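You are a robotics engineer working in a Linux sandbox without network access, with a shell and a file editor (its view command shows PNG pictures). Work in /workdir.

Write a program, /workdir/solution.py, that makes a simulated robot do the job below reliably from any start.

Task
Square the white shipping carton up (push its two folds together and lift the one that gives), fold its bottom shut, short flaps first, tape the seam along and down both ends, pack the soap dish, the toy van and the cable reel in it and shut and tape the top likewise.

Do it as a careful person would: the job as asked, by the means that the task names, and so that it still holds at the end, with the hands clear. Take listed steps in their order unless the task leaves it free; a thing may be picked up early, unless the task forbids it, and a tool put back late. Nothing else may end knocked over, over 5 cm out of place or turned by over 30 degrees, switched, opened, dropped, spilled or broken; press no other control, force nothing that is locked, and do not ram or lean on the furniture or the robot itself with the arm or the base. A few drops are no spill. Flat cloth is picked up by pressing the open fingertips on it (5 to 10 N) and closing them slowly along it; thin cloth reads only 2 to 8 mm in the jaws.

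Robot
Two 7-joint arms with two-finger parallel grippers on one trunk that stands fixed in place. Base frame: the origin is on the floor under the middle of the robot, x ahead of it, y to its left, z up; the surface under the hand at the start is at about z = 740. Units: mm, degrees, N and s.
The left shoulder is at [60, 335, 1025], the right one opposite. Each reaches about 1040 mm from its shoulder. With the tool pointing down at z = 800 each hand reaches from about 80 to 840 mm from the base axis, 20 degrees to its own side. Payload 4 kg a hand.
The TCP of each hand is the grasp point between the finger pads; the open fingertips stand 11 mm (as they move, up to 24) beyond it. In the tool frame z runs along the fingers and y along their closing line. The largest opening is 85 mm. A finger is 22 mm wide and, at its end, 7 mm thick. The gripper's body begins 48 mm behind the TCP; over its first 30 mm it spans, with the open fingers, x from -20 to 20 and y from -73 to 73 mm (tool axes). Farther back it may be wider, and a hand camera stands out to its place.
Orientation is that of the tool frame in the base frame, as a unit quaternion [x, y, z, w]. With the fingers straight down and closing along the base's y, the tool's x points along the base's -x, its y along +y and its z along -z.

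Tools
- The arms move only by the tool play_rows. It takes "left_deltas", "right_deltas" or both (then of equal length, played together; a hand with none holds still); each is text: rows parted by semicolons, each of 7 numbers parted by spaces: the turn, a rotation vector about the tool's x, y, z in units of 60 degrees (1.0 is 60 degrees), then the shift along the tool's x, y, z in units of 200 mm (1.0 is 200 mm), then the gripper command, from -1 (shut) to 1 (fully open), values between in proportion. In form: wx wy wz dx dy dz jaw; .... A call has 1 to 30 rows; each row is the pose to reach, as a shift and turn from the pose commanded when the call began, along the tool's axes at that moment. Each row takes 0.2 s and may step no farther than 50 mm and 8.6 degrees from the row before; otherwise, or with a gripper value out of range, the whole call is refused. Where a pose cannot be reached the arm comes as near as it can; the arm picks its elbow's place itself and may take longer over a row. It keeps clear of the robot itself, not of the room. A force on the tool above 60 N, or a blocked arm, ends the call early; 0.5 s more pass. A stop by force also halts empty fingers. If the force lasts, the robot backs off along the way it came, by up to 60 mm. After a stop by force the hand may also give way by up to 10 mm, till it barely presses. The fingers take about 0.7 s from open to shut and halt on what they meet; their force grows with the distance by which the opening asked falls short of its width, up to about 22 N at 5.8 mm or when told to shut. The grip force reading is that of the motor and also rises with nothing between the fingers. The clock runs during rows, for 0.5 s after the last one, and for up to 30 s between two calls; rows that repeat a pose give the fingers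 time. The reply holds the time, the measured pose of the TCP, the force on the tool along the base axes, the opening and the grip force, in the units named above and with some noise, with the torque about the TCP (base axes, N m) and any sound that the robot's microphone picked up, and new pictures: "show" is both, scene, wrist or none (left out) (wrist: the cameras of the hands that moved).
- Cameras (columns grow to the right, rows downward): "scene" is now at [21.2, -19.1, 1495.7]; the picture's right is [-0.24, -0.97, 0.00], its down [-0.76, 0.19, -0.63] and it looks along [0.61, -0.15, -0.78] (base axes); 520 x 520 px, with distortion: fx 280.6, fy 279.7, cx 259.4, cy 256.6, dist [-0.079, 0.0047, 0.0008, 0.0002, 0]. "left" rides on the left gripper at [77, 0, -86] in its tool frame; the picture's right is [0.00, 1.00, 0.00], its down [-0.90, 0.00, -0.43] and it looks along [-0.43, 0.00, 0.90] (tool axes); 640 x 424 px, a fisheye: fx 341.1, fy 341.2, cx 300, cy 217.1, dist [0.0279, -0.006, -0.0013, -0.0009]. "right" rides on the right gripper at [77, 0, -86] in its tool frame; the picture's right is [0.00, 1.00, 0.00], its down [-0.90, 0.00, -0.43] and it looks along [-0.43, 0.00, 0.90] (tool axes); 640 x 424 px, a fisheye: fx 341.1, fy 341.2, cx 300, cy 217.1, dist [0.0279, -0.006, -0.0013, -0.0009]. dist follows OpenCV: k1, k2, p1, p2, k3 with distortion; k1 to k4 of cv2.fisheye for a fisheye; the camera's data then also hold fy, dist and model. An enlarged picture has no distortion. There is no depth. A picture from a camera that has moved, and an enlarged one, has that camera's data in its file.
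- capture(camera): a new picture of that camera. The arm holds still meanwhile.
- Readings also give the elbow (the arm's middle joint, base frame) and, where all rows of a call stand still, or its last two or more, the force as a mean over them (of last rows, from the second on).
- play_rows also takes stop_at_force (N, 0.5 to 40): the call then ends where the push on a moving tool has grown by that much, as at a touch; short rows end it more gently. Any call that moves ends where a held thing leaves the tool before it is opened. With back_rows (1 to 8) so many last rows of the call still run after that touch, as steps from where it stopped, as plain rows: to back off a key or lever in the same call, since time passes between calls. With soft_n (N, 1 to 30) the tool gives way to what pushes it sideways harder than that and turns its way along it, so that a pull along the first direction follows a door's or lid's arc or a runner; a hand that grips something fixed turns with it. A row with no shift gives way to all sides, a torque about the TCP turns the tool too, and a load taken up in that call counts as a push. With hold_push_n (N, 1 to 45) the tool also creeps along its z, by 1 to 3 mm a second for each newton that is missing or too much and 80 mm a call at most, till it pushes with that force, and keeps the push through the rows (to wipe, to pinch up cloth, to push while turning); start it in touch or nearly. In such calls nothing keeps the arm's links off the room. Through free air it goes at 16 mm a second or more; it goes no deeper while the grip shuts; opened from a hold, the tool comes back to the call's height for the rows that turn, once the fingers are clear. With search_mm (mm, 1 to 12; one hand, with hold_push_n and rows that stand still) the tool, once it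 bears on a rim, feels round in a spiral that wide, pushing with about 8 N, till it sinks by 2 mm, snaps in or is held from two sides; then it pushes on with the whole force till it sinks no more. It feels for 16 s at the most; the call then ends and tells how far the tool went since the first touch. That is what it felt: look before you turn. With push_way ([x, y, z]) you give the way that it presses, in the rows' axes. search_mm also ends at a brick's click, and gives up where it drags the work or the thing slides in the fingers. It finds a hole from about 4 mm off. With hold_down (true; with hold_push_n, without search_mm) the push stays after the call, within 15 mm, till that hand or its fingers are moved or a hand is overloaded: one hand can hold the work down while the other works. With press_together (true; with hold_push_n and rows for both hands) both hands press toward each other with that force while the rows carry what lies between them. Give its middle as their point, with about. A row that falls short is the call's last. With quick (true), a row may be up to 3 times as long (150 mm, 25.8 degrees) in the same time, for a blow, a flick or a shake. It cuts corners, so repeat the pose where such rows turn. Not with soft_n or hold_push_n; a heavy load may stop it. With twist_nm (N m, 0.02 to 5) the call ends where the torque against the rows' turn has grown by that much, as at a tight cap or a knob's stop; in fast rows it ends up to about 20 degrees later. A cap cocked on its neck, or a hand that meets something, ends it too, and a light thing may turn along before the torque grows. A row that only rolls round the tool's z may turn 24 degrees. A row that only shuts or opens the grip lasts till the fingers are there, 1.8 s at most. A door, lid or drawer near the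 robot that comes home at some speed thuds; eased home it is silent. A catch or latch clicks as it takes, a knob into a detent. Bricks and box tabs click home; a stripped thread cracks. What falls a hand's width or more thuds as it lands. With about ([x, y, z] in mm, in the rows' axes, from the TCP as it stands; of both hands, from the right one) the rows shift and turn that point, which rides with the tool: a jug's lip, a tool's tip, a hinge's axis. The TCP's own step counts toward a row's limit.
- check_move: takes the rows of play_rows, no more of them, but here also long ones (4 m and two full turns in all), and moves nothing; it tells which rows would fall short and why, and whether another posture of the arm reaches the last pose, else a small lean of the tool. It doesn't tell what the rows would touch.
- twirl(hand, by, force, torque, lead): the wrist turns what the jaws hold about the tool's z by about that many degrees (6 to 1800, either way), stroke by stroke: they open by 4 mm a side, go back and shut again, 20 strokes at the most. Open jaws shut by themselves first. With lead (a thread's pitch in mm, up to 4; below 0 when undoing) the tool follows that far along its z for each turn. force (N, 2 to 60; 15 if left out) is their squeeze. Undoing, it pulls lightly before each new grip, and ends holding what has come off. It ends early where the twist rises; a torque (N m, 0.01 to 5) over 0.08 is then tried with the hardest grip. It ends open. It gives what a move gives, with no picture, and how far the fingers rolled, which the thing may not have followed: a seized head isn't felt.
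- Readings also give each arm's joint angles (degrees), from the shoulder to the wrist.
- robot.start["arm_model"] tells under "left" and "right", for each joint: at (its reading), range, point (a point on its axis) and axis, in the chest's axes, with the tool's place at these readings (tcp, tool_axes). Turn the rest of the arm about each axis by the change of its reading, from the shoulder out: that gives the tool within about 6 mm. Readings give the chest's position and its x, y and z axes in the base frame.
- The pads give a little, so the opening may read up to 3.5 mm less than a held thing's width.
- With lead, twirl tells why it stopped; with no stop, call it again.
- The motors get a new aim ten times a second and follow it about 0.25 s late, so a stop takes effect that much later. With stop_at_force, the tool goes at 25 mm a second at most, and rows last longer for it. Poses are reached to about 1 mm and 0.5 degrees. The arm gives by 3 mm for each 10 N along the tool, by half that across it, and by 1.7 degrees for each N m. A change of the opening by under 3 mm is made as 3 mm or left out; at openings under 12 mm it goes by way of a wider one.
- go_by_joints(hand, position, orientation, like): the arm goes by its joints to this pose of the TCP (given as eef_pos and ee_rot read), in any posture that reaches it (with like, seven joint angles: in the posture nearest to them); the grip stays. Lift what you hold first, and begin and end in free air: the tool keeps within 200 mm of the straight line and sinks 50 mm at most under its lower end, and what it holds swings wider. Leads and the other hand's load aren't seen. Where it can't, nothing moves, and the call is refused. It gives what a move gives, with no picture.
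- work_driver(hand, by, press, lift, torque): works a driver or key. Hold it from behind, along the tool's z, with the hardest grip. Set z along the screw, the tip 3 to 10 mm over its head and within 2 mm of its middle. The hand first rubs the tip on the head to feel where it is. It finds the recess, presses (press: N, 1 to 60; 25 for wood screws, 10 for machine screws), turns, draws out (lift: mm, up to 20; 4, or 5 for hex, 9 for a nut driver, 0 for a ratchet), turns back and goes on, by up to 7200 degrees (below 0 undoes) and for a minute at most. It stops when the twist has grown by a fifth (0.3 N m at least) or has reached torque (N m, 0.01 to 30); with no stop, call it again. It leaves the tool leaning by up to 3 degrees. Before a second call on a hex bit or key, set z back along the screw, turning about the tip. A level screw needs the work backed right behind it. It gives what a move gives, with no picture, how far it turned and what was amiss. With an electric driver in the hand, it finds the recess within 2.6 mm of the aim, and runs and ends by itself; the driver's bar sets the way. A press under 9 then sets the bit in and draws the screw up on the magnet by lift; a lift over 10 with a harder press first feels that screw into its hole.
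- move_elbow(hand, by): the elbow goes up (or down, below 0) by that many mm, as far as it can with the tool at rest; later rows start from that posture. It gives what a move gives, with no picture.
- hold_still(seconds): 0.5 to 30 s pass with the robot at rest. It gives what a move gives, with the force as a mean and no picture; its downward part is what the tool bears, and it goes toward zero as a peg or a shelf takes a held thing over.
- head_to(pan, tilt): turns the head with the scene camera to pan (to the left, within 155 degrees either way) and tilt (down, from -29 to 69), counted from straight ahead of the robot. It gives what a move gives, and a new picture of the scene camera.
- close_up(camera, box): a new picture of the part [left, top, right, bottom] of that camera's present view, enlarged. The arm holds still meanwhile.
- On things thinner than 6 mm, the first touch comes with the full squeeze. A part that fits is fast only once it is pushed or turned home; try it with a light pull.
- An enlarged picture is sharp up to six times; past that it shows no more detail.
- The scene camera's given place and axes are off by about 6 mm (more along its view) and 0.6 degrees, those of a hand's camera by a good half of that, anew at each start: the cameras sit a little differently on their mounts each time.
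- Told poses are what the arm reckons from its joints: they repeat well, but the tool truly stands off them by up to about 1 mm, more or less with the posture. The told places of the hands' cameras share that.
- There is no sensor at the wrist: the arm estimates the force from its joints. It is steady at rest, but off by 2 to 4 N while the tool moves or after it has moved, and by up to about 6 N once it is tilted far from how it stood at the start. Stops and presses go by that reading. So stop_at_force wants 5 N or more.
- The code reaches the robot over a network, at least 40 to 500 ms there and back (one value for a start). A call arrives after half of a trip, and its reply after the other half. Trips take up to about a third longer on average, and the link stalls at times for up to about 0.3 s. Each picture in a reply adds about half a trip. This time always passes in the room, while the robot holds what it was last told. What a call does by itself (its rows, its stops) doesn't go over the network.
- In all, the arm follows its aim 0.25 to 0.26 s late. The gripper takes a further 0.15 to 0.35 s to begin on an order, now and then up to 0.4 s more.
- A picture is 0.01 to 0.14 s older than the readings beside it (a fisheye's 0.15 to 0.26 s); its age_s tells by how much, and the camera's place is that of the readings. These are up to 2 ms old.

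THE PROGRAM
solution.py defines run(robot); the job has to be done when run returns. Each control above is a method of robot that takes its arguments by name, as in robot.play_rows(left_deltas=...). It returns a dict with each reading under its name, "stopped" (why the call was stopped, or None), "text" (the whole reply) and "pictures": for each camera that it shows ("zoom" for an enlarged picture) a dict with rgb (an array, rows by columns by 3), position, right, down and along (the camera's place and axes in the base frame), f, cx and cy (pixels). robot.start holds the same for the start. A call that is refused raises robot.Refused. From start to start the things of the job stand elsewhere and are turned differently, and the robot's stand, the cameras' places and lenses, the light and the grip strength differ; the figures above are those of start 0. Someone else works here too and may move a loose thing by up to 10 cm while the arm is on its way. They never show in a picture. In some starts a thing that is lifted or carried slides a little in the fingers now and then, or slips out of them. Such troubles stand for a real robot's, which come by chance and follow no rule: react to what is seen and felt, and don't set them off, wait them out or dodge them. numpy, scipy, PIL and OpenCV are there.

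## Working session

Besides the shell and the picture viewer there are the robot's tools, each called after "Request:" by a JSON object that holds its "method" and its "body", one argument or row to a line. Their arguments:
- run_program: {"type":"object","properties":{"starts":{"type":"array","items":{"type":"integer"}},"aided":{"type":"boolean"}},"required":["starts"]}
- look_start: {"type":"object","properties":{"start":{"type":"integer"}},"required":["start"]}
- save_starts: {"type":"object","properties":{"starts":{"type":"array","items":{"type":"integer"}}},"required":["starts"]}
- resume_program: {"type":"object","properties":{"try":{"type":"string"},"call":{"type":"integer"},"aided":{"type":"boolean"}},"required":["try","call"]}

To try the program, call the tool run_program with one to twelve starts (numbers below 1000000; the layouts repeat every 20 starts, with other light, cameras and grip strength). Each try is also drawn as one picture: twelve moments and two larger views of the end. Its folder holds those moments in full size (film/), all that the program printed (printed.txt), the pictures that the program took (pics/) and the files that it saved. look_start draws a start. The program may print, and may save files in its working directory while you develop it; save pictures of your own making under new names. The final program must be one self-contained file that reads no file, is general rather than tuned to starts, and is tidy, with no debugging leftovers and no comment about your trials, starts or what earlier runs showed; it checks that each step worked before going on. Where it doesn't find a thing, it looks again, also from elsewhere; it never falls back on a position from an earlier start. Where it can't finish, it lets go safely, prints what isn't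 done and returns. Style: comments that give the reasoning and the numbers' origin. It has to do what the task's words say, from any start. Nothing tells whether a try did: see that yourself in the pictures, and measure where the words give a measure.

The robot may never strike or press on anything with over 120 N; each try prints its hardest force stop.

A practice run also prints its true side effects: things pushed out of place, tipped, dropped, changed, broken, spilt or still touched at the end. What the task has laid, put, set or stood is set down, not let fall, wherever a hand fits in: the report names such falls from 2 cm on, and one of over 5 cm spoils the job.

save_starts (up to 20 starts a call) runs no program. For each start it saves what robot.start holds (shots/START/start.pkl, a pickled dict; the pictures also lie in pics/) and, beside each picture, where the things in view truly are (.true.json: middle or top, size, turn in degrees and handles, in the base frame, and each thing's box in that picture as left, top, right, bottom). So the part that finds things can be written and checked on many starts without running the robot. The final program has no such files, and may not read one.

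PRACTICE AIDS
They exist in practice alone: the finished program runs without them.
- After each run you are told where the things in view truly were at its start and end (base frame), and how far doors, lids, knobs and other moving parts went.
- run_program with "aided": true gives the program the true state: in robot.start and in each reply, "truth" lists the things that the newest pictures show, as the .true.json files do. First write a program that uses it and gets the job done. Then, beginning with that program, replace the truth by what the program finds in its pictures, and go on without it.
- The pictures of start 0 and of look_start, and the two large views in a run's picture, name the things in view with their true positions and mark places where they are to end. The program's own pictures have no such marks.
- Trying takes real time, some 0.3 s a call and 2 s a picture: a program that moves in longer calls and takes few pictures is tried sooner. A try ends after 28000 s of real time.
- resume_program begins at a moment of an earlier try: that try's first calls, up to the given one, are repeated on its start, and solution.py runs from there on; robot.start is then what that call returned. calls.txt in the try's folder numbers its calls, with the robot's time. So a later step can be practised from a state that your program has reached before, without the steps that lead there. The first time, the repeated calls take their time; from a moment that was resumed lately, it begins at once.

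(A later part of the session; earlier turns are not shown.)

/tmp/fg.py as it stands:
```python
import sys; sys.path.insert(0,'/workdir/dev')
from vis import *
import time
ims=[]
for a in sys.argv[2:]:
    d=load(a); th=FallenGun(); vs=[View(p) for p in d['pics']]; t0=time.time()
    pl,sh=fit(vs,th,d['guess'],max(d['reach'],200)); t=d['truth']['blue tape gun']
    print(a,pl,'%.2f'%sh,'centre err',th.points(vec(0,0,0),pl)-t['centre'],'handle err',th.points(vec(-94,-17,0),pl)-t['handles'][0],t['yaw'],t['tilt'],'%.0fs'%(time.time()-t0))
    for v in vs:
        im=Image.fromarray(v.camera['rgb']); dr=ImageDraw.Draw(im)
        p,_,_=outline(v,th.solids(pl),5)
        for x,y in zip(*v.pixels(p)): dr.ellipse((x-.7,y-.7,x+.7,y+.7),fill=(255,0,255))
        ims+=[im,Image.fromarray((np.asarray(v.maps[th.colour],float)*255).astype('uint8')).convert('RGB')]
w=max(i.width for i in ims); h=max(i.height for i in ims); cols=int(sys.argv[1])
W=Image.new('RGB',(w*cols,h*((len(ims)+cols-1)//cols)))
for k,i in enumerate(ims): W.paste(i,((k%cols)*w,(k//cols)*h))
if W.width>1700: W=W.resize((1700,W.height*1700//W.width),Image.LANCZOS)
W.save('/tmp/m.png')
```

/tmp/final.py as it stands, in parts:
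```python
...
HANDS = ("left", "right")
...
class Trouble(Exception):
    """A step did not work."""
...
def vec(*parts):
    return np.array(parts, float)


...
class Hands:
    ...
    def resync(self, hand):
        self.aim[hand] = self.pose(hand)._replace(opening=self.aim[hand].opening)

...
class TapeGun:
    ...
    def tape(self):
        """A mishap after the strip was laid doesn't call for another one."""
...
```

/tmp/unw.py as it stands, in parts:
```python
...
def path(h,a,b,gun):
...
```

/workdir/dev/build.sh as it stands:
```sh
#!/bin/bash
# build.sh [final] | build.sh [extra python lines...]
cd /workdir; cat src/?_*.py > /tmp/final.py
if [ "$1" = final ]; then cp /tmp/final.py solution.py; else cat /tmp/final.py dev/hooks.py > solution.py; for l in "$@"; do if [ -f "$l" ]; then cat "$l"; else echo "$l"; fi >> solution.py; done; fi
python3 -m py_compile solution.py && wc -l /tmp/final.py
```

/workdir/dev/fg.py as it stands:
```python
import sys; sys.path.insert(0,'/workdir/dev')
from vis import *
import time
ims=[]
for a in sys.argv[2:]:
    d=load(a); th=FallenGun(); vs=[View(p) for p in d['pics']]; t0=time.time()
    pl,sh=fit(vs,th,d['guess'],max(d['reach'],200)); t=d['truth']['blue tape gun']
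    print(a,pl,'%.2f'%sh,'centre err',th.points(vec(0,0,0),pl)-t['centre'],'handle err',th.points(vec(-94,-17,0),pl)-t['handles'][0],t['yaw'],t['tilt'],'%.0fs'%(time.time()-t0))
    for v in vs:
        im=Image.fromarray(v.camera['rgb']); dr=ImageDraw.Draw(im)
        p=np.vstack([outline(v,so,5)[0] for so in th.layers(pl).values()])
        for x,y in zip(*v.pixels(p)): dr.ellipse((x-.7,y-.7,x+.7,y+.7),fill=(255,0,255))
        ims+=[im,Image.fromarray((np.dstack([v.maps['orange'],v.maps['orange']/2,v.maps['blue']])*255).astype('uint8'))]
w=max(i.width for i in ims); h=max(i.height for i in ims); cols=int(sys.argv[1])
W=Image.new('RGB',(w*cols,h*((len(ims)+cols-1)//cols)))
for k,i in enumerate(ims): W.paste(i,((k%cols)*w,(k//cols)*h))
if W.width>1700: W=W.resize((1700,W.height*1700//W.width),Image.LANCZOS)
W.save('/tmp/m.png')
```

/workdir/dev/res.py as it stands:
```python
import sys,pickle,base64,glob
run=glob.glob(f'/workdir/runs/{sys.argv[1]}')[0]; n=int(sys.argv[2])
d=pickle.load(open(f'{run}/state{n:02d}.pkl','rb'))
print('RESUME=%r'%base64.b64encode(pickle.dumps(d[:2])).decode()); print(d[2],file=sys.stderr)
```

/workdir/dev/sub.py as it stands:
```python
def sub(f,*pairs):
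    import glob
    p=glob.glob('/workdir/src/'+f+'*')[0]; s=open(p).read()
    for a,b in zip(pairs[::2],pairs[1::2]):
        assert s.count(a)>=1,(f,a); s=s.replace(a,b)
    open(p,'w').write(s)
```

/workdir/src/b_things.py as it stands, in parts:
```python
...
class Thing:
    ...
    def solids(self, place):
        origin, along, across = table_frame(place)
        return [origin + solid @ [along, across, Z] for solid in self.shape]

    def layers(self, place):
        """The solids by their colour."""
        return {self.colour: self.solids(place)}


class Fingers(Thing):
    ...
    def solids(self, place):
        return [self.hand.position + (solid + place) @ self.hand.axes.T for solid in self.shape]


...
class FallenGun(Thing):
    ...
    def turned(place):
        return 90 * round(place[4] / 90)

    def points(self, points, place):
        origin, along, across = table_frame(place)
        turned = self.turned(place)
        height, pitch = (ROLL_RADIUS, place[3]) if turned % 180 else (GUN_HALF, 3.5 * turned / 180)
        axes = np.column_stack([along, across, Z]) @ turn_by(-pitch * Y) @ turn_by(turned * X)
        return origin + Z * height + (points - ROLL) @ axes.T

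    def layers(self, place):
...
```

```bash
cd /workdir; cat dev/vis.py | head -30; python3 dev/fg.py 4 046_start19:1 046_start19:2 046_start19:4 046_start19:6 046_start19:8 043_start3:19 043_start3:21 043_start7:87 043_start7:88 042_start2:19 042_start2:20 043_start3:16 2>&1 | cut -c1-200
```

```text
"""vis.py run:loc ... -> /tmp/m.png : picture, colour map, outline at fit"""
import sys,glob,pickle; sys.path.insert(0,'/workdir/dev')
from PIL import Image, ImageDraw
exec(''.join(open(f).read() for f in sorted(glob.glob('/workdir/src/?_*.py'))))
np.set_printoptions(precision=1,suppress=True,linewidth=200)
def thing_of(k):
    if k[0] in('Tube','Lying','Box'): return globals()[k[0]](*k[1:])
    return {t.name:t for t in (GUN,DISH,VAN,REEL)}[k[0]]
def load(a):
    r,n=a.split(':'); return pickle.load(open(glob.glob(f'/workdir/runs/{r}')[0]+'/loc%03d.pkl'%int(n),'rb'))
if __name__=='__main__':
    ims=[]
    for a in sys.argv[1:]:
        d=load(a); th=thing_of(d['thing']); vs=[View(p) for p in d['pics']]
        pl,sh=fit(vs,th,d['guess'],d['reach']); print(a,d['thing'],pl,'%.2f'%sh,d['true'])
        for v in vs:
            im=Image.fromarray(v.camera['rgb']); dr=ImageDraw.Draw(im)
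            p,_,_=outline(v,th.solids(pl),5); 
            for x,y in zip(*v.pixels(p)): dr.ellipse((x-.7,y-.7,x+.7,y+.7),fill=(255,0,255))
            ims+=[im,Image.fromarray((np.asarray(v.maps[th.colour],float)*255).astype('uint8')).convert('RGB')]
    w=max(i.width for i in ims); h=max(i.height for i in ims); cols=2 if len(ims)<=6 else 4
    W=Image.new('RGB',(w*cols,h*((len(ims)+cols-1)//cols)))
    for k,i in enumerate(ims): W.paste(i,((k%cols)*w,(k//cols)*h))
    if W.width>1700: W=W.resize((1700,W.height*1700//W.width),Image.LANCZOS)
    W.save('/tmp/m.png')
046_start19:1 [233.7 282.9 131.1   0.  180. ] 0.53 centre err [  0.5 -13.   -0.3] handle err [  1.3 -12.9  -0.1] 131.0 175 17s
046_start19:2 [241.9 296.5 129.1   0.  180. ] 0.78 centre err [ 7.4  1.  -0.3] handle err [ 6.4 -0.5 -0.1] 130.0 176 6s
046_start19:4 [414.7 492.3  81.   28.6 -90. ] 0.44 centre err [ -1.3 -16.2  16.1] handle err [  1.5 -12.7  -8. ] 90.0 176 6s
046_start19:6 [424.2 439.1 270.3   0.    0. ] 0.73 centre err [4.5 2.1 0. ] handle err [4. 3. 0.] -90.0 0 6s
046_start19:8 [466.9 395.5  13.2   0.    0. ] 0.66 centre err [3.1 1.5 0. ] handle err [2.5 1.5 0. ] 13.0 0 5s
043_start3:19 [348.7 457.2  36.5  27.6 -90. ] 0.55 centre err [-4.   6.5  1.8] handle err [-4.3  0.3 11.4] 33.0 90 30s
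043_start3:21 [358.  451.4  33.9  33.2 -90. ] 0.67 centre err [ 5.2  2.8 -1.8] handle err [ 5.2  1.8 -1.1] 33.0 90 36s
043_start7:87 [354.3 181.9 268.8  35.2 -90. ] 0.44 centre err [ -17.9 -176.6   10.8] handle err [  1.9   3.  -22.5] 90.0 174 6s
043_start7:88 [329.7 240.7 248.3  37.7 -90. ] 0.25 centre err [ -29.1 -120.    10.2] handle err [ 21.2  51.8 -27.9] 89.0 175 5s
042_start2:19 [391.1 487.   66.3   0.  180. ] 0.75 centre err [11.2 28.1 -0.3] handle err [ 8.9 28.  -0.1] 68.0 176 32s
042_start2:20 [257.9 241.  246.5  38.6 -90. ] 0.44 centre err [ -83.9 -154.3    9.7] handle err [  0.5   1.8 -29.7] 68.0 176 6s
043_start3:16 [505.1 486.4   6.7   0.    0. ] 0.92 centre err [-2.5 -1.5  0. ] handle err [-2.9 -1.4  0. ] 6.0 0 6s
```

View /tmp/m.png

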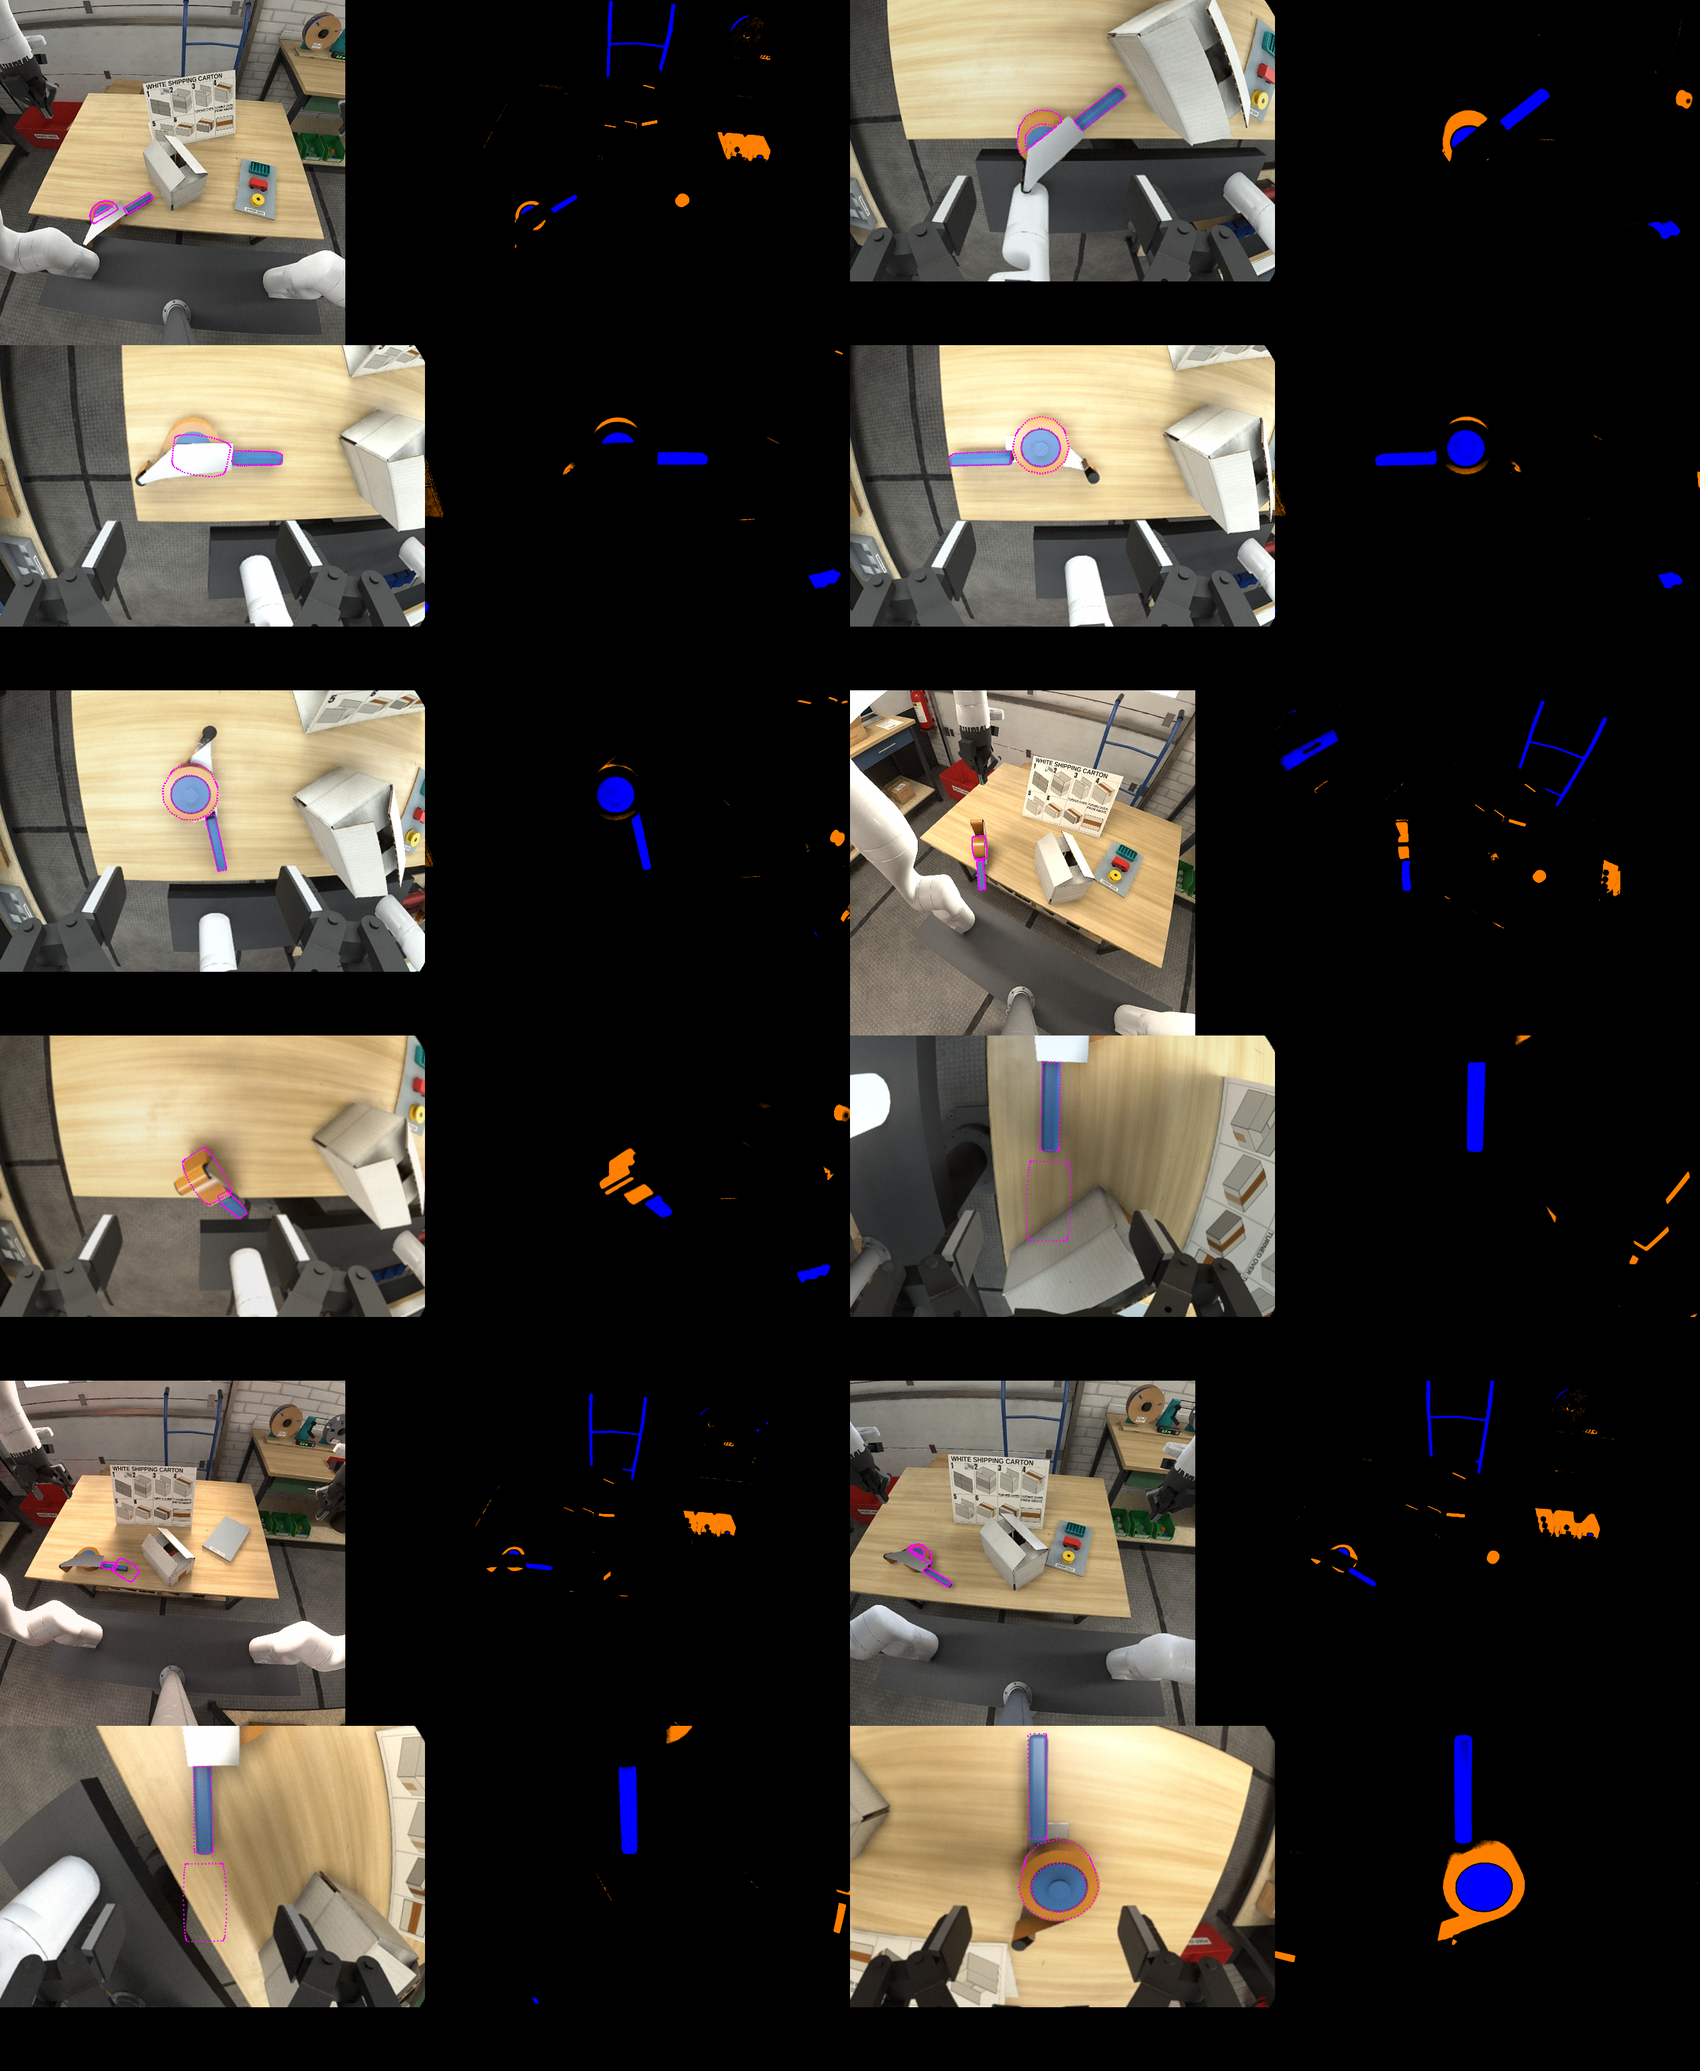

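```bash
cd /workdir; python3 - <<'E'
import sys; sys.path.insert(0,'dev')
from sub import sub
sub('b','''        blue = [handle] if self.turned(place) % 180 else [handle, hub]
        return {"blue": [self.points(solid, place) for solid in blue],
                "orange": [self.points(roll, place)]}
''','''        parts = [("blue", handle), ("orange", roll), ("blue", hub)]
        return [(colour, [self.points(solid, place)])
                for colour, solid in parts[:2 if self.turned(place) % 180 else 3]]
''','''        """The solids by their colour."""
        return {self.colour: self.solids(place)}''','''        """The outlines to look for, each as a colour and its solids."""
        return [(self.colour, self.solids(place))]''',
'its blue handle and its orange roll of tape.','its handle, its roll of tape and the hub.')
sub('c','product(views, thing.layers(place).items()):\n            points, outward, _','product(views, thing.layers(place)):\n            points, outward, _',
'''        for view, (colour, solids) in product(views, thing.layers(place).items()):
            moves = [np.vstack(layers[colour]) - np.vstack(solids) for layers in nudged]
''','''        for view, ((colour, solids), *others) in product(views, zip(thing.layers(place), *nudged)):
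            moves = [np.vstack(other) - np.vstack(solids) for _, other in others]
''')
E
sed -i 's/for so in th.layers(pl).values()/for _,so in th.layers(pl)/; s/pl,sh=fit(vs,th,d\[.guess.\],max(d\[.reach.\],200))/t=d["truth"]["blue tape gun"]; pl,sh=fit(vs,th,vec(*t["centre"][:2],0)+(23,-17,0),120)/' dev/fg.py; dev/build.sh;  python3 dev/fg.py 6 046_start19:1 046_start19:2 046_start19:3 046_start19:4 046_start19:5 046_start19:6 046_start19:8 043_start3:18 043_start3:19 043_start3:20 043_start3:21 043_start7:88 042_start2:19 043_start3:16 2>&1 | cut -c1-200; ls runs/043_start7/loc0[78]* runs/043_start14/loc04*; grep -n "tape gun" runs/043_start7/log.txt | cut -c1-160| tail -22 | head -10
```

```text
1618 /tmp/final.py
046_start19:1 [233.8 282.7 131.1   0.  180. ] 0.53 centre err [  0.6 -13.2  -0.3] handle err [  1.4 -13.1  -0.1] 131.0 175 2s
046_start19:2 [241.9 296.5 129.1   0.  180. ] 0.76 centre err [ 7.4  1.  -0.3] handle err [ 6.4 -0.5 -0.1] 130.0 176 3s
046_start19:3 [421.7 496.8  89.5   0.  180. ] 0.64 centre err [  1.9 -12.1  -0.3] handle err [  1.2 -12.8  -0.1] 90.0 176 3s
046_start19:4 [425.7 511.2  89.1   0.  180. ] 0.54 centre err [ 5.6  2.5 -0.3] handle err [ 4.1  1.9 -0.1] 90.0 176 3s
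046_start19:5 [420.6 424.6 269.3   0.    0. ] 0.95 centre err [  1.6 -12.3   0. ] handle err [  2.8 -11.1   0. ] -90.0 0 3s
046_start19:6 [424.2 439.1 270.3   0.    0. ] 0.73 centre err [4.5 2.  0. ] handle err [4. 3. 0.] -90.0 0 3s
046_start19:8 [466.9 395.5  13.2   0.    0. ] 0.66 centre err [3.1 1.5 0. ] handle err [2.5 1.5 0. ] 13.0 0 3s
043_start3:18 [351.  458.   34.7  28.6 -90. ] 0.60 centre err [-2.2  8.4  1.1] handle err [-3.7  4.8  9. ] 33.0 90 3s
043_start3:19 [348.9 461.7  37.8  31.7 -90. ] 0.52 centre err [-2.5 10.8 -0.9] handle err [0.2 4.3 2.1] 33.0 90 2s
043_start3:20 [353.5 474.   40.7   0.1  90. ] 0.66 centre err [ 2.7 21.2  1.4] handle err [ 4.4  8.  22.2] 33.0 90 2s
043_start3:21 [357.9 451.4  33.9  33.2 -90. ] 0.68 centre err [ 5.2  2.8 -1.9] handle err [ 5.2  1.8 -1.1] 33.0 90 3s
043_start7:88 [387.5 442.9  89.    0.  180. ] 0.63 centre err [ 5.3 11.1 -0.3] handle err [ 5.6 10.6 -0.1] 89.0 175 2s
042_start2:19 [391.2 486.9  66.2   0.  180. ] 0.77 centre err [11.2 28.1 -0.3] handle err [ 8.9 28.  -0.1] 68.0 176 2s
043_start3:16 [505.1 486.4   6.7   0.    0. ] 0.93 centre err [-2.5 -1.5  0. ] handle err [-2.9 -1.4  0. ] 6.0 0 3s
runs/043_start14/loc040.pkl
runs/043_start14/loc041.pkl
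runs/043_start14/loc042.pkl
runs/043_start14/loc043.pkl
runs/043_start14/loc044.pkl
runs/043_start14/loc045.pkl
runs/043_start14/loc046.pkl
runs/043_start7/loc070.pkl
runs/043_start7/loc071.pkl
runs/043_start7/loc072.pkl
runs/043_start7/loc073.pkl
runs/043_start7/loc074.pkl
runs/043_start7/loc075.pkl
runs/043_start7/loc076.pkl
runs/043_start7/loc077.pkl
runs/043_start7/loc078.pkl
runs/043_start7/loc079.pkl
runs/043_start7/loc080.pkl
runs/043_start7/loc081.pkl
runs/043_start7/loc082.pkl
runs/043_start7/loc083.pkl
runs/043_start7/loc084.pkl
runs/043_start7/loc085.pkl
runs/043_start7/loc086.pkl
runs/043_start7/loc087.pkl
runs/043_start7/loc088.pkl
runs/043_start7/loc089.pkl
488:  LOC 77 tape gun 1 guess [500 496 8] seen [394.5 226.8 268.1] 0.49 err [3.5 -174.2 176.1]
490:  LOC 78 tape gun 1 guess [394 227 268] seen [392.5 206.9 270.7] 0.42 err [4.5 -193.1 178.7]
492:  LOC 79 tape gun 1 guess [394 227 268] seen [384.0 225.6 265.7] 0.31 err [-3.0 -173.4 174.7]
494:  LOC 80 tape gun 1 guess [394 227 268] seen [384.0 227.8 266.1] 0.40 err [-2.0 -170.2 175.1]
496:  LOC 81 tape gun 1 guess [394 227 268] seen [384.5 225.0 267.2] 0.48 err [-0.5 -173.0 176.2]
498:  LOC 82 tape gun 1 guess [384 225 267] seen [385.5 204.4 270.5] 0.41 err [3.5 -193.6 179.5]
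502:  LOC 83 tape gun 1 guess [384 225 267] seen [376.6 222.5 265.7] 0.40 err [-4.4 -173.5 175.7]
504:  LOC 84 tape gun 1 guess [384 225 267] seen [371.9 224.5 265.7] 0.37 err [-6.1 -171.5 175.7]
506:  LOC 85 tape gun 1 guess [384 225 267] seen [373.8 221.9 265.7] 0.44 err [-3.2 -174.1 175.7]
508:  LOC 86 tape gun 1 guess [384 225 267] seen [376.5 219.8 270.1] 0.45 err [1.5 -175.2 180.1]
```

```bash
cd /workdir; python3 - <<'E'
import sys; sys.path.insert(0,'dev')
from sub import sub
sub('b','''    At 90 either way it stands on the roll's rim, and only then can it rock.
    """
''','''    At 90 either way it stands on the roll's rim, and only then can it rock.
    """

    enough = 0.4        # from straight above, the roll's side is as pale as the table
''')
sub('g','vec(410, 470, 90)','vec(410, 455, 90)')
E
cat > dev/dropped2.py <<'E'
def CUSTOM(job, steps):
    h = job.hands
    for hand in HANDS: h.resync(hand)
    h.aim['left'] = h.aim['left']._replace(opening=0); h.laden = {'left'}; job.gun.at_home = False
    tape, n = job.gun.tape, [0]
    def f():
        n[0] += 1
        if n[0] == 1: raise Trouble('dropped')
        tape()
    return [(a, b, f if 'tape' in a else c) for a, b, c in steps]
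E
sed -n 76,92p runs/043_start3/log.txt | cut -c1-220; dev/build.sh "$(python3 dev/res.py 043_start3 5)" dev/dropped2.py STOP=6
```

```text
89 t206 fetch | L p[429 451 817] e[-0.8 0.2 -0.4] F[-2.4 -0.5 -0.8] M[-0.0 -0.4 -0.1] w55 q[-10 31 11 116 -11 34 -158]
90 t209 fetch | L p[430 450 772] e[-0.4 -0.5 -0.2] F[-4.2 -0.5 -0.4] M[0.2 -0.8 0.1] w55 q[-12 36 10 118 -13 27 -156]
91 t211 grip | L p[430 450 772] e[-0.5 -0.7 0.1] F[-3.6 -2.0 0.2] M[0.3 -0.7 0.0] w22 q[-12 36 10 118 -13 27 -156]
   TEXT 93 stopped in row 10 (left hand): the held thing left the tool; the commanded pose is now the measured one
!! TROUBLE 93 tape:1216 fetch:1050 go:1512 go:522 stopped in row 10 (left hand): the held thing left the tool; the commanded pose is now the measured one
93 t215 fetch | L p[430 451 922] e[0.0 0.0 0.0] F[-1.0 -0.1 -0.5] M[-0.2 -0.3 -0.0] w0 q[-7 19 15 108 -7 53 -161]
94 t216 grip | L p[429 450 922] e[-0.3 -0.2 0.0] F[-1.4 0.5 -0.5] M[-0.1 -0.3 -0.0] w0 q[-7 19 15 109 -7 53 -162]
96 t218 retreat | L p[429 451 962] e[-0.6 0.1 0.0] F[-2.1 1.3 -1.8] M[-0.2 -0.5 -0.2] w0 q[-6 16 16 105 -5 60 -163] | R p[390 -391 1190] e[-0.4 -0.5 -0.2] F[0.5 -1.6 -2.3] M[0.2 0.0 -0.1] w0 q[-34 7 -29 74 4 102 -0]
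97 t220 travel | R p[389 -391 1151] e[-0.1 -0.2 0.2] F[1.0 -2.1 -1.8] M[0.4 0.0 -0.1] w0 q[-35 6 -28 82 4 95 0]
98 t225 travel | L p[389 392 1150] e[-0.0 0.7 0.0] F[-1.8 0.4 -1.4] M[-0.1 -0.4 0.0] w0 q[-11 4 -1 83 1 95 4]
99 t226 unwind | L p[389 392 1150] e[-0.0 0.8 0.0] F[-1.9 0.4 -1.6] M[-0.1 -0.5 0.0] w0 q[-11 4 -1 83 1 95 4]
100 t228 JOINTS left [389 391 1150] [-33 6 -26 82 3 95 1]
101 t232 travel | L p[515 181 1036] e[0.1 -0.4 -0.4] F[-1.2 0.6 0.1] M[-0.1 -0.3 -0.0] w0 q[-7 35 -29 68 -0 90 -63] | R p[303 -21 1036] e[-1.3 0.6 0.5] F[-0.7 -0.4 -1.6] M[0.2 -0.2 0.0] w0 q[-7 5 -64 109 11 51 -18]
  LOC 17 Box 121.5 90 50 2 guess [410 80 44] seen [404.2 87.5 45.5] 0.80 err [0.6 -0.1 0.5]
105 t236 travel | L p[389 391 1150] e[-0.2 -0.2 -0.3] F[-0.9 -1.4 0.2] M[0.4 -0.4 -0.1] w0 q[-36 6 -30 82 4 95 0] | R p[389 -391 1150] e[-0.0 -0.5 -0.3] F[0.5 0.7 -0.8] M[-0.1 0.0 -0.2] w0 q[-34 6 -27 82 3 95 1]
106 t237 travel | L p[389 391 1150] e[-0.1 -0.2 -0.2] F[-0.9 -1.4 0.3] M[0.4 -0.4 -0.1] w0 q[-36 6 -30 82 4 95 0] | R p[389 -391 1150] e[-0.1 0.3 -0.2] F[0.4 0.6 -1.1] M[-0.1 -0.0 -0.2] w0 q[-34 5 -27 82 3 95 1]
  LOC 18 tape gun 1 guess [468 472 7] seen [181.6 318.7 214.4] 0.33 err [-140.4 -109.3 181.4]
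1620 /tmp/final.py190.5
```

Request:
{"method": "resume_program", "body": {
  "try": "043_start3",
  "call": 93,
  "aided": true
}}

```text
start 3: the program ran to its end; ended at 673 s after 172 calls; force stops 0; side effects: none; picture: runs/047_start3/film.png
truly, at the start (base frame, mm): soap dish middle [691.0, -145.0, 760.0], turned -97.0 degrees; white shipping carton inside top [376.0, 271.0, 813.0], turned -89.0 degrees; toy van middle [607.0, -135.0, 767.0], turned -97.0 degrees; cable reel middle [533.0, -126.0, 764.0], turned -97.0 degrees; blue tape gun middle [471.0, 474.0, 769.0], turned 6.0 degrees; white shipping carton left wall middle [420.0, 302.0, 748.0], turned to 2.0 degrees (shut 90.0, open 0.0); white shipping carton left top flap middle [502.0, 303.0, 748.0], turned to 0.0 degrees (shut 90.0, open 0.0); white shipping carton front top flap middle [507.0, 273.0, 742.0], turned to 0.0 degrees (shut 90.0, open 0.0); white shipping carton left bottom flap middle [338.0, 300.0, 748.0], turned to 0.0 degrees (shut 90.0, open 0.0); white shipping carton front bottom flap middle [334.0, 270.0, 742.0], turned to 0.0 degrees (shut 90.0, open 0.0); white shipping carton back wall middle [423.0, 132.0, 751.0], turned to 178.0 degrees (shut 90.0, open 0.0); white shipping carton back top flap middle [510.0, 133.0, 751.0], turned to 0.0 degrees (shut 90.0, open 0.0); white shipping carton back bottom flap middle [337.0, 130.0, 751.0], turned to 0.0 degrees (shut 90.0, open 0.0); white shipping carton right wall middle [424.0, 101.0, 744.0], turned to 2.0 degrees (shut 90.0, open 0.0); white shipping carton right top flap middle [506.0, 103.0, 744.0], turned to -0.0 degrees (shut 90.0, open 0.0); white shipping carton right bottom flap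 middle [341.0, 100.0, 744.0], turned to -0.0 degrees (shut 90.0, open 0.0)
truly, at the end (base frame, mm): white shipping carton middle [355.0, 141.0, 861.0], turned -135.0 degrees; soap dish middle [691.0, -145.0, 760.0], turned -97.0 degrees; white shipping carton inside top [406.0, 91.0, 906.0], turned -135.0 degrees; toy van middle [607.0, -135.0, 767.0], turned -97.0 degrees; cable reel middle [533.0, -126.0, 764.0], turned -97.0 degrees; white shipping carton left bottom flap middle [449.0, 136.0, 908.0], turned to 90.6 degrees (shut 90.0, open 0.0); white shipping carton right bottom flap middle [358.0, 40.0, 907.0], turned to 92.7 degrees (shut 90.0, open 0.0); white shipping carton left wall middle [476.0, 160.0, 861.0], turned to 87.3 degrees (shut 90.0, open 0.0); white shipping carton right wall middle [332.0, 16.0, 861.0], turned to 87.3 degrees (shut 90.0, open 0.0); white shipping carton front bottom flap middle [380.0, 116.0, 912.0], turned to 90.4 degrees (shut 90.0, open 0.0); white shipping carton back bottom flap middle [427.0, 61.0, 912.0], turned to 90.4 degrees (shut 90.0, open 0.0); white shipping carton back wall middle [452.0, 35.0, 861.0], turned to 92.7 degrees (shut 90.0, open 0.0); white shipping carton left top flap middle [476.0, 160.0, 779.0], turned to 0.0 degrees (shut 90.0, open 0.0); white shipping carton right top flap middle [332.0, 16.0, 779.0], turned to -0.0 degrees (shut 90.0, open 0.0); white shipping carton front top flap middle [356.0, 141.0, 775.0], turned to 1.5 degrees (shut 90.0, open 0.0); white shipping carton back top flap middle [452.0, 36.0, 775.0], turned to 0.7 degrees (shut 90.0, open 0.0)
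truly, parts that move: white shipping carton left wall turns from 90 (shut) to 0 (open) degrees: 2 at the start, 2 to 135 on the way, 87.3 at the end; white shipping carton left top flap turns from 90 (shut) to 0 (open) degrees: 0 at the start, 0 to 0 on the way, 0 at the end; white shipping carton front top flap turns from 90 (shut) to 0 (open) degrees: 0 at the start, 0 to 1.5 on the way, 1.5 at the end; white shipping carton left bottom flap turns from 90 (shut) to 0 (open) degrees: 0 at the start, 0 to 145.1 on the way, 90.6 at the end; white shipping carton front bottom flap turns from 90 (shut) to 0 (open) degrees: 0 at the start, 0 to 90.4 on the way, 90.4 at the end; white shipping carton back wall turns from 90 (shut) to 0 (open) degrees: 178 at the start, 45 to 178 on the way, 92.7 at the end; white shipping carton back top flap turns from 90 (shut) to 0 (open) degrees: 0 at the start, -0.1 to 1.9 on the way, 0.7 at the end; white shipping carton back bottom flap turns from 90 (shut) to 0 (open) degrees: 0 at the start, 0 to 90.4 on the way, 90.4 at the end
Trouble: dropped
END t672
```

```bash
cd /workdir; grep -vE "JOINTS| roll \|" runs/047_start3/log.txt | cut -c1-170 | sed 's/ M\[[^]]*\]//g' | head -110
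```

```text
CAL {'left': array([-3. ,  0.9,  1.9]), 'right': array([-3.5,  2.9, -2.5]), 'scene': array([0., 0., 0.])}
== 5 tape the bottom
!! TROUBLE 0 <module>:74 run:1708 attempt:1604 f:1726 dropped
1 t216 grip | L p[430 451 922] e[-0.3 -0.2 0.0] F[-1.3 0.6 -0.6] w0 q[-7 19 15 109 -7 53 -162]
3 t218 retreat | L p[429 451 962] e[-0.7 -0.0 -0.1] F[-2.1 1.3 -1.8] w0 q[-6 16 16 105 -5 60 -163] | R p[390 -391 1190] e[-0.3 -0.8 -0.3] F[0.5 -1.6 -2.
4 t220 travel | R p[389 -391 1150] e[0.1 -0.4 -0.4] F[0.9 -2.0 -1.3] w0 q[-35 6 -28 82 4 95 0]
5 t225 travel | L p[389 390 1150] e[-0.5 -0.6 -0.3] F[-2.0 0.6 -1.7] w0 q[-10 4 -1 83 1 95 4]
6 t226 unwind | L p[389 391 1150] e[-0.5 -0.4 -0.4] F[-2.0 0.5 -1.8] w0 q[-10 4 -1 83 1 95 3]
10 t232 travel | L p[389 390 1150] e[-0.2 -0.5 -0.1] F[-2.3 0.7 -2.3] w0 q[-37 6 -31 82 4 95 0] | R p[389 -391 1150] e[-0.0 -0.3 0.0] F[1.6 -1.7 -1.1] M
  GUN {'centre': [322.0, 428.0, 782.0], 'yaw': 33.0, 'tilt': 90, 'handles': [[249.0, 380.0, 744.0]]}
  LOC 1 tape gun 1 guess [430 300 0] seen [350.5 460.0 36.8 -2.2 90.0] 0.58
14 t254 travel | L p[390 460 1120] e[-0.1 0.2 -0.2] F[-3.5 -0.9 -0.5] w85 q[-44 7 -26 86 3 87 19]
  GUN {'centre': [322.0, 428.0, 782.0], 'yaw': 33.0, 'tilt': 90, 'handles': [[249.0, 380.0, 744.0]]}
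  LOC 2 tape gun 1 guess [351 460 37 -2 90] seen [356.6 451.5 33.4 33.7 -90.0] 0.64
17 t260 travel | L p[317 510 943] e[-0.8 -0.2 -1.2] F[-2.1 0.7 -0.8] w0 q[-49 9 -16 118 3 54 -2]
18 t269 topple | L p[381 414 854] e[-0.1 0.3 0.3] F[-3.1 2.3 -0.1] w0 q[-28 22 -16 123 10 36 -29]
19 t272 travel | L p[389 391 1151] e[-0.5 0.2 0.2] F[-3.1 -0.2 -0.8] w0 q[-28 5 -20 82 3 95 2] | R p[389 -391 1150] e[-0.0 -0.3 0.0] F[1.5 -1.5 -2.3] M[
  GUN {'centre': [347.0, 392.0, 783.0], 'yaw': -8.0, 'tilt': 90, 'handles': [[260.0, 403.0, 748.0]]}
  LOC 3 tape gun 1 guess [430 300 0] seen [382.5 395.1 352.4 31.0 -90.0] 0.82
23 t290 travel | L p[423 396 1120] e[0.1 0.4 0.0] F[-2.6 -0.4 -1.1] w63 q[-32 9 -26 84 4 88 6]
  GUN {'centre': [347.0, 392.0, 783.0], 'yaw': -8.0, 'tilt': 90, 'handles': [[260.0, 403.0, 748.0]]}
  LOC 4 tape gun 1 guess [382 395 352 31 -90] seen [388.4 388.5 351.8 31.9 -90.0] 0.66
26 t297 travel | L p[378 319 944] e[-0.4 -0.2 -0.1] F[-2.4 0.8 -0.9] w0 q[-23 11 -29 117 7 54 -1]
27 t306 topple | L p[395 433 854] e[0.2 -0.1 -0.3] F[-3.0 -2.3 -0.2] w0 q[-36 25 -24 120 16 39 8]
28 t308 travel | L p[389 391 1151] e[-0.2 -0.2 0.3] F[-1.7 0.9 -1.4] w0 q[-35 6 -28 82 3 95 1] | R p[389 -391 1150] e[-0.0 -0.3 0.0] F[0.6 -1.5 -2.5] M[
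  GUN {'centre': [344.0, 455.0, 784.0], 'yaw': 29.0, 'tilt': 90, 'handles': [[265.0, 411.0, 754.0]]}
  LOC 5 tape gun 1 guess [430 300 0] seen [376.3 483.3 29.2 27.4 -90.0] 0.61
32 t327 travel | L p[416 484 1120] e[0.0 0.6 0.0] F[-1.7 -1.4 -2.2] w85 q[-45 12 -28 81 6 88 18]
  GUN {'centre': [344.0, 455.0, 784.0], 'yaw': 29.0, 'tilt': 90, 'handles': [[265.0, 411.0, 754.0]]}
  LOC 6 tape gun 1 guess [376 483 29 27 -90] seen [383.5 488.0 37.3 5.5 -90.0] 0.54
35 t333 travel | L p[340 544 944] e[-0.8 -0.2 0.1] F[-3.4 1.1 1.3] w0 q[-51 14 -16 111 5 55 -5]
36 t342 topple | L p[411 452 854] e[0.4 -0.3 0.1] F[-1.9 3.3 -1.2] w0 q[-30 26 -15 116 10 40 -28]
37 t345 travel | L p[388 391 1150] e[-0.7 0.3 0.0] F[-0.6 1.2 -2.2] w0 q[-31 5 -24 82 3 95 1] | R p[389 -391 1150] e[-0.0 -0.3 0.0] F[1.1 -1.6 -1.3] M[0
  GUN {'centre': [360.0, 432.0, 785.0], 'yaw': -22.0, 'tilt': 90, 'handles': [[276.0, 467.0, 759.0]]}
  LOC 7 tape gun 1 guess [430 300 0] seen [393.9 426.8 338.0 25.4 -90.0] 0.84
41 t363 travel | L p[434 426 1120] e[-0.1 -0.3 -0.2] F[-2.9 0.1 -0.9] w85 q[-33 11 -23 81 4 89 10]
  GUN {'centre': [360.0, 432.0, 785.0], 'yaw': -22.0, 'tilt': 90, 'handles': [[276.0, 467.0, 759.0]]}
  LOC 8 tape gun 1 guess [394 427 338 25 -90] seen [397.8 416.1 333.2 10.2 -90.0] 0.64
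44 t369 travel | L p[366 353 944] e[-0.4 -0.9 -0.2] F[-2.2 0.4 -0.3] w0 q[-31 10 -30 118 6 54 25]
45 t378 topple | L p[418 456 854] e[0.3 -0.0 0.1] F[-2.5 -2.5 -0.7] w0 q[-37 28 -24 114 16 41 31]
46 t380 travel | L p[389 391 1151] e[0.2 -0.3 0.2] F[-3.3 0.4 -0.8] w0 q[-34 6 -28 82 4 95 0] | R p[389 -391 1150] e[-0.0 -0.3 0.0] F[0.3 -1.4 -1.9] M[0
  GUN {'centre': [372.0, 488.0, 786.0], 'yaw': 15.0, 'tilt': 90, 'handles': [[283.0, 463.0, 761.0]]}
  LOC 9 tape gun 1 guess [430 300 0] seen [408.4 507.7 15.0 25.6 -90.0] 0.72
50 t399 travel | L p[448 508 1120] e[0.1 0.3 0.1] F[-2.6 0.5 -1.9] w85 q[-42 18 -26 74 7 90 18]
  GUN {'centre': [372.0, 488.0, 786.0], 'yaw': 15.0, 'tilt': 90, 'handles': [[283.0, 463.0, 761.0]]}
  LOC 10 tape gun 1 guess [408 508 15 26 -90] seen [409.6 499.4 16.1 20.8 -90.0] 0.80
53 t405 travel | L p[390 566 944] e[-0.2 -0.3 0.1] F[-2.8 0.3 -0.9] w0 q[-50 21 -20 102 8 58 12]
54 t414 topple | L p[422 456 854] e[-0.2 -0.2 0.4] F[-2.7 1.3 -0.5] w0 q[-31 27 -16 114 12 41 -8]
55 t416 travel | L p[389 391 1150] e[-0.0 0.1 -0.3] F[-3.0 0.4 1.4] w0 q[-29 5 -22 82 3 95 2] | R p[389 -391 1150] e[-0.1 -0.3 -0.1] F[0.2 -1.5 -2.3] M[0
  GUN {'centre': [378.0, 382.0, 769.0], 'yaw': -8.0, 'tilt': 0, 'handles': [[283.0, 378.0, 769.0]]}
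  LOC 11 tape gun 1 guess [430 300 0] seen [416.0 396.1 352.6 0.0 0.0] 0.92
59 t435 travel | L p[456 396 1120] e[0.2 -0.5 -0.2] F[-3.0 0.6 -0.3] w85 q[-29 14 -26 79 6 89 3]
  GUN {'centre': [378.0, 382.0, 769.0], 'yaw': -8.0, 'tilt': 0, 'handles': [[283.0, 378.0, 769.0]]}
  LOC 12 tape gun 1 guess [416 396 353 0 0] seen [419.7 388.2 352.2 0.0 0.0] 0.70
62 t442 travel | L p[294 378 839] e[-0.5 -0.8 -0.3] F[-2.7 0.1 -0.1] w55 q[-27 22 -24 132 17 40 -2]
63 t445 take_handle | L p[294 379 769] e[-0.1 0.1 0.4] F[-2.4 0.3 1.4] w55 q[-19 33 -14 135 26 24 -10]
64 t447 grip | L p[294 379 770] e[-0.1 0.2 0.6] F[-1.5 0.0 2.7] w22 q[-19 33 -14 135 26 24 -10]
66 t458 lead | L p[390 458 769] e[-0.4 -0.3 0.0] F[-2.8 0.4 -3.1] w22 q[-30 40 -16 114 19 39 -6]
67 t459 grip | L p[390 458 769] e[0.2 -0.2 0.1] F[-1.7 1.4 0.7] w55 q[-30 40 -16 114 19 39 -5]
69 t462 retreat | L p[397 458 809] e[-0.3 -0.6 0.3] F[-2.7 1.4 -2.7] w55 q[-32 36 -18 111 17 46 -3] | R p[390 -391 1190] e[-0.2 -0.3 -0.3] F[0.7 -1.3 -2
70 t464 travel | L p[389 391 1151] e[-0.0 -0.1 0.4] F[-2.7 0.8 -0.5] w55 q[-32 6 -26 82 3 95 1] | R p[389 -391 1151] e[0.4 -0.3 0.4] F[0.2 -1.5 -0.3] M[
  GUN {'centre': [470.0, 485.0, 769.0], 'yaw': 7.0, 'tilt': 0, 'handles': [[379.0, 457.0, 769.0]]}
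  LOC 13 tape gun 1 guess [430 300 0] seen [508.3 509.9 7.0 0.0 0.0] 0.85
74 t484 travel | L p[548 510 1120] e[0.2 -0.3 -0.1] F[-3.3 -0.9 -1.0] w85 q[-32 32 -24 52 13 98 12]
  GUN {'centre': [470.0, 485.0, 769.0], 'yaw': 7.0, 'tilt': 0, 'handles': [[379.0, 457.0, 769.0]]}
  LOC 14 tape gun 1 guess [508 510 7 0 0] seen [510.1 499.5 6.8 0.0 0.0] 0.57
77 t490 travel | L p[515 182 1036] e[-0.2 -0.1 0.3] F[-1.6 0.4 -0.6] w0 q[-2 33 -20 67 -4 90 -60] | R p[304 -22 1036] e[-0.4 0.2 0.5] F[0.0 -0.5 -1.1] M
  LOC 15 Box 121.5 90 50 2 guess [410 80 44] seen [404.3 87.5 45.5] 0.80 err [0.7 -0.1 0.5]
81 t495 travel | L p[388 391 1150] e[-0.9 0.4 0.0] F[-1.2 0.0 -2.1] w0 q[-27 5 -19 83 3 95 1] | R p[389 -392 1150] e[-0.3 -0.7 0.0] F[0.5 0.1 -1.0] M[0.2
82 t501 travel | L p[435 463 963] e[0.2 -0.2 0.9] F[-1.6 0.5 0.0] w85 q[-18 17 2 102 -0 60 -167]
  LOC 16 tape gun 1 guess [473 485 7] seen [466.8 483.0 6.7] 0.99 err [-3.2 -2.0 -0.3]
85 t505 travel | L p[429 462 842] e[-0.5 0.3 0.2] F[-3.1 -0.6 1.3] w55 q[-15 28 7 114 -5 39 -162]
86 t508 take_handle | L p[429 462 772] e[0.0 0.1 -0.3] F[-2.9 0.9 1.7] w55 q[-14 37 8 117 -10 27 -157]
87 t510 grip | L p[429 461 772] e[-0.1 -0.2 0.1] F[-2.5 0.6 0.7] w22 q[-14 37 8 117 -10 27 -157]
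89 t514 fetch | L p[429 462 923] e[0.0 0.2 0.6] F[-1.9 1.5 -6.7] w22 q[-9 20 14 108 -6 54 -161]
90 t518 travel | L p[380 120 1150] e[-0.4 -0.4 0.0] F[-3.0 -0.4 -4.3] w22 q[21 10 -15 77 3 94 -141]
91 t519 travel | R p[389 -391 1150] e[-0.0 -0.3 -0.1] F[0.9 -0.4 -0.3] w0 q[-32 5 -24 82 3 95 1]
  GUN {'centre': [408.0, 83.0, 1147.0], 'yaw': -75.0, 'tilt': 0, 'handles': [[366.0, 169.0, 1147.0]]} model centre [407.8 81.8 1121.9] [406.8 85.8 1147.0]
  LOC 17 tape gun 1 guess [0 0 20 0] seen [0.8 1.3 -0.3 1.6] 0.91
95 t525 travel | R p[438 5 1227] e[-0.8 0.6 0.3] F[-0.8 -0.7 -5.0] w0 q[18 22 -11 54 -26 97 -107]
   TEXT 96 stopped in row 8 (right hand): the force on the tool changed by as much as was asked; the commanded pose now lies on the row's line, as far along as the tool g
96 t531 seat | R p[439 1 1116] e[0.0 0.0 0.0] F[-1.0 1.3 -3.0] w0 q[16 21 -10 76 -26 79 -97]
97 t532 seat | R p[448 -32 1158] e[0.3 -1.0 0.1] F[-1.0 -1.5 -4.4] w0 q[13 20 -9 70 -27 87 -96]
98 t533 travel | L p[380 120 1150] e[0.2 0.2 -0.1] F[-2.3 1.5 -4.8] w22 q[21 10 -15 77 3 94 -141]
99 t536 travel | R p[390 -392 1151] e[0.5 -1.6 0.4] F[0.2 -2.3 -1.5] w0 q[-20 5 -12 82 2 95 3]
  GUN {'centre': [409.0, 79.0, 1121.0], 'yaw': -75.0, 'tilt': 37, 'handles': [[373.0, 146.0, 1178.0]]} model centre [407.8 81.8 1121.9] [406.8 85.8 1147.0]
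  LOC 18 tape gun 1 guess [0 0 20 0] seen [2.9 1.2 36.8 -1.5] 0.87
103 t544 travel | L p[270 -57 1162] e[0.7 -0.1 0.1] F[-2.4 -0.6 -5.6] w22 q[30 -13 -44 116 40 34 -53]
104 t548 travel | R p[452 136 1056] e[0.1 -0.4 -0.3] F[-0.1 -2.9 -2.6] w85 q[41 47 -30 37 22 99 -13]
  LOC 19 Box 121.5 90 50 1 guess [404 88 46] seen [402.3 84.0 44.4] 0.84 err [-1.3 -3.6 -0.6]
107 t552 hold_down | R p[452 136 931] e[0.5 -0.1 10.0] F[-0.4 -2.0 14.2] w61 q[37 50 -32 57 24 78 -18]
108 t554 lay_strip | L p[265 -62 1050] e[0.4 -0.7 0.7] F[-3.3 -0.3 -5.2] w22 q[23 8 -70 130 85 48 -105]
   TEXT 113 heard: rip
   TEXT 114 heard: rip
   TEXT 115 heard: rip
116 t565 lay_strip | L p[272 -54 1114] e[0.1 -0.3 0.6] F[-4.4 -0.1 -5.5] w22 q[16 -3 -72 121 66 47 -77]
   TEXT 122 heard: rip
   TEXT 123 heard: rip
   TEXT 124 heard: rip
   TEXT 125 heard: rip
126 t579 lay_strip | R p[452 -57 991] e[0.8 -0.1 -0.2] F[1.5 -2.8 -0.7] w70 q[12 30 -36 83 18 73 -4]
   TEXT 127 heard: rip
   TEXT 128 heard: rip, rip
   TEXT 129 heard: rip
   TEXT 130 heard: rip
   TEXT 131 heard: rip
132 t595 lay_strip | R p[356 37 991] e[0.2 -0.8 -0.1] F[0.7 -2.0 -1.4] w70 q[28 29 -36 84 18 72 -21]
133 t598 hold_down | R p[356 37 932] e[0.3 -0.5 11.2] F[-2.9 -8.1 25.0] w60 q[28 33 -36 91 21 63 -24]
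   TEXT 134 heard: rip
135 t603 lay_strip | L p[600 280 1031] e[-0.2 -0.5 -0.7] F[-1.8 0.9 -5.0] w22 q[116 -77 91 88 9 55 14]
```

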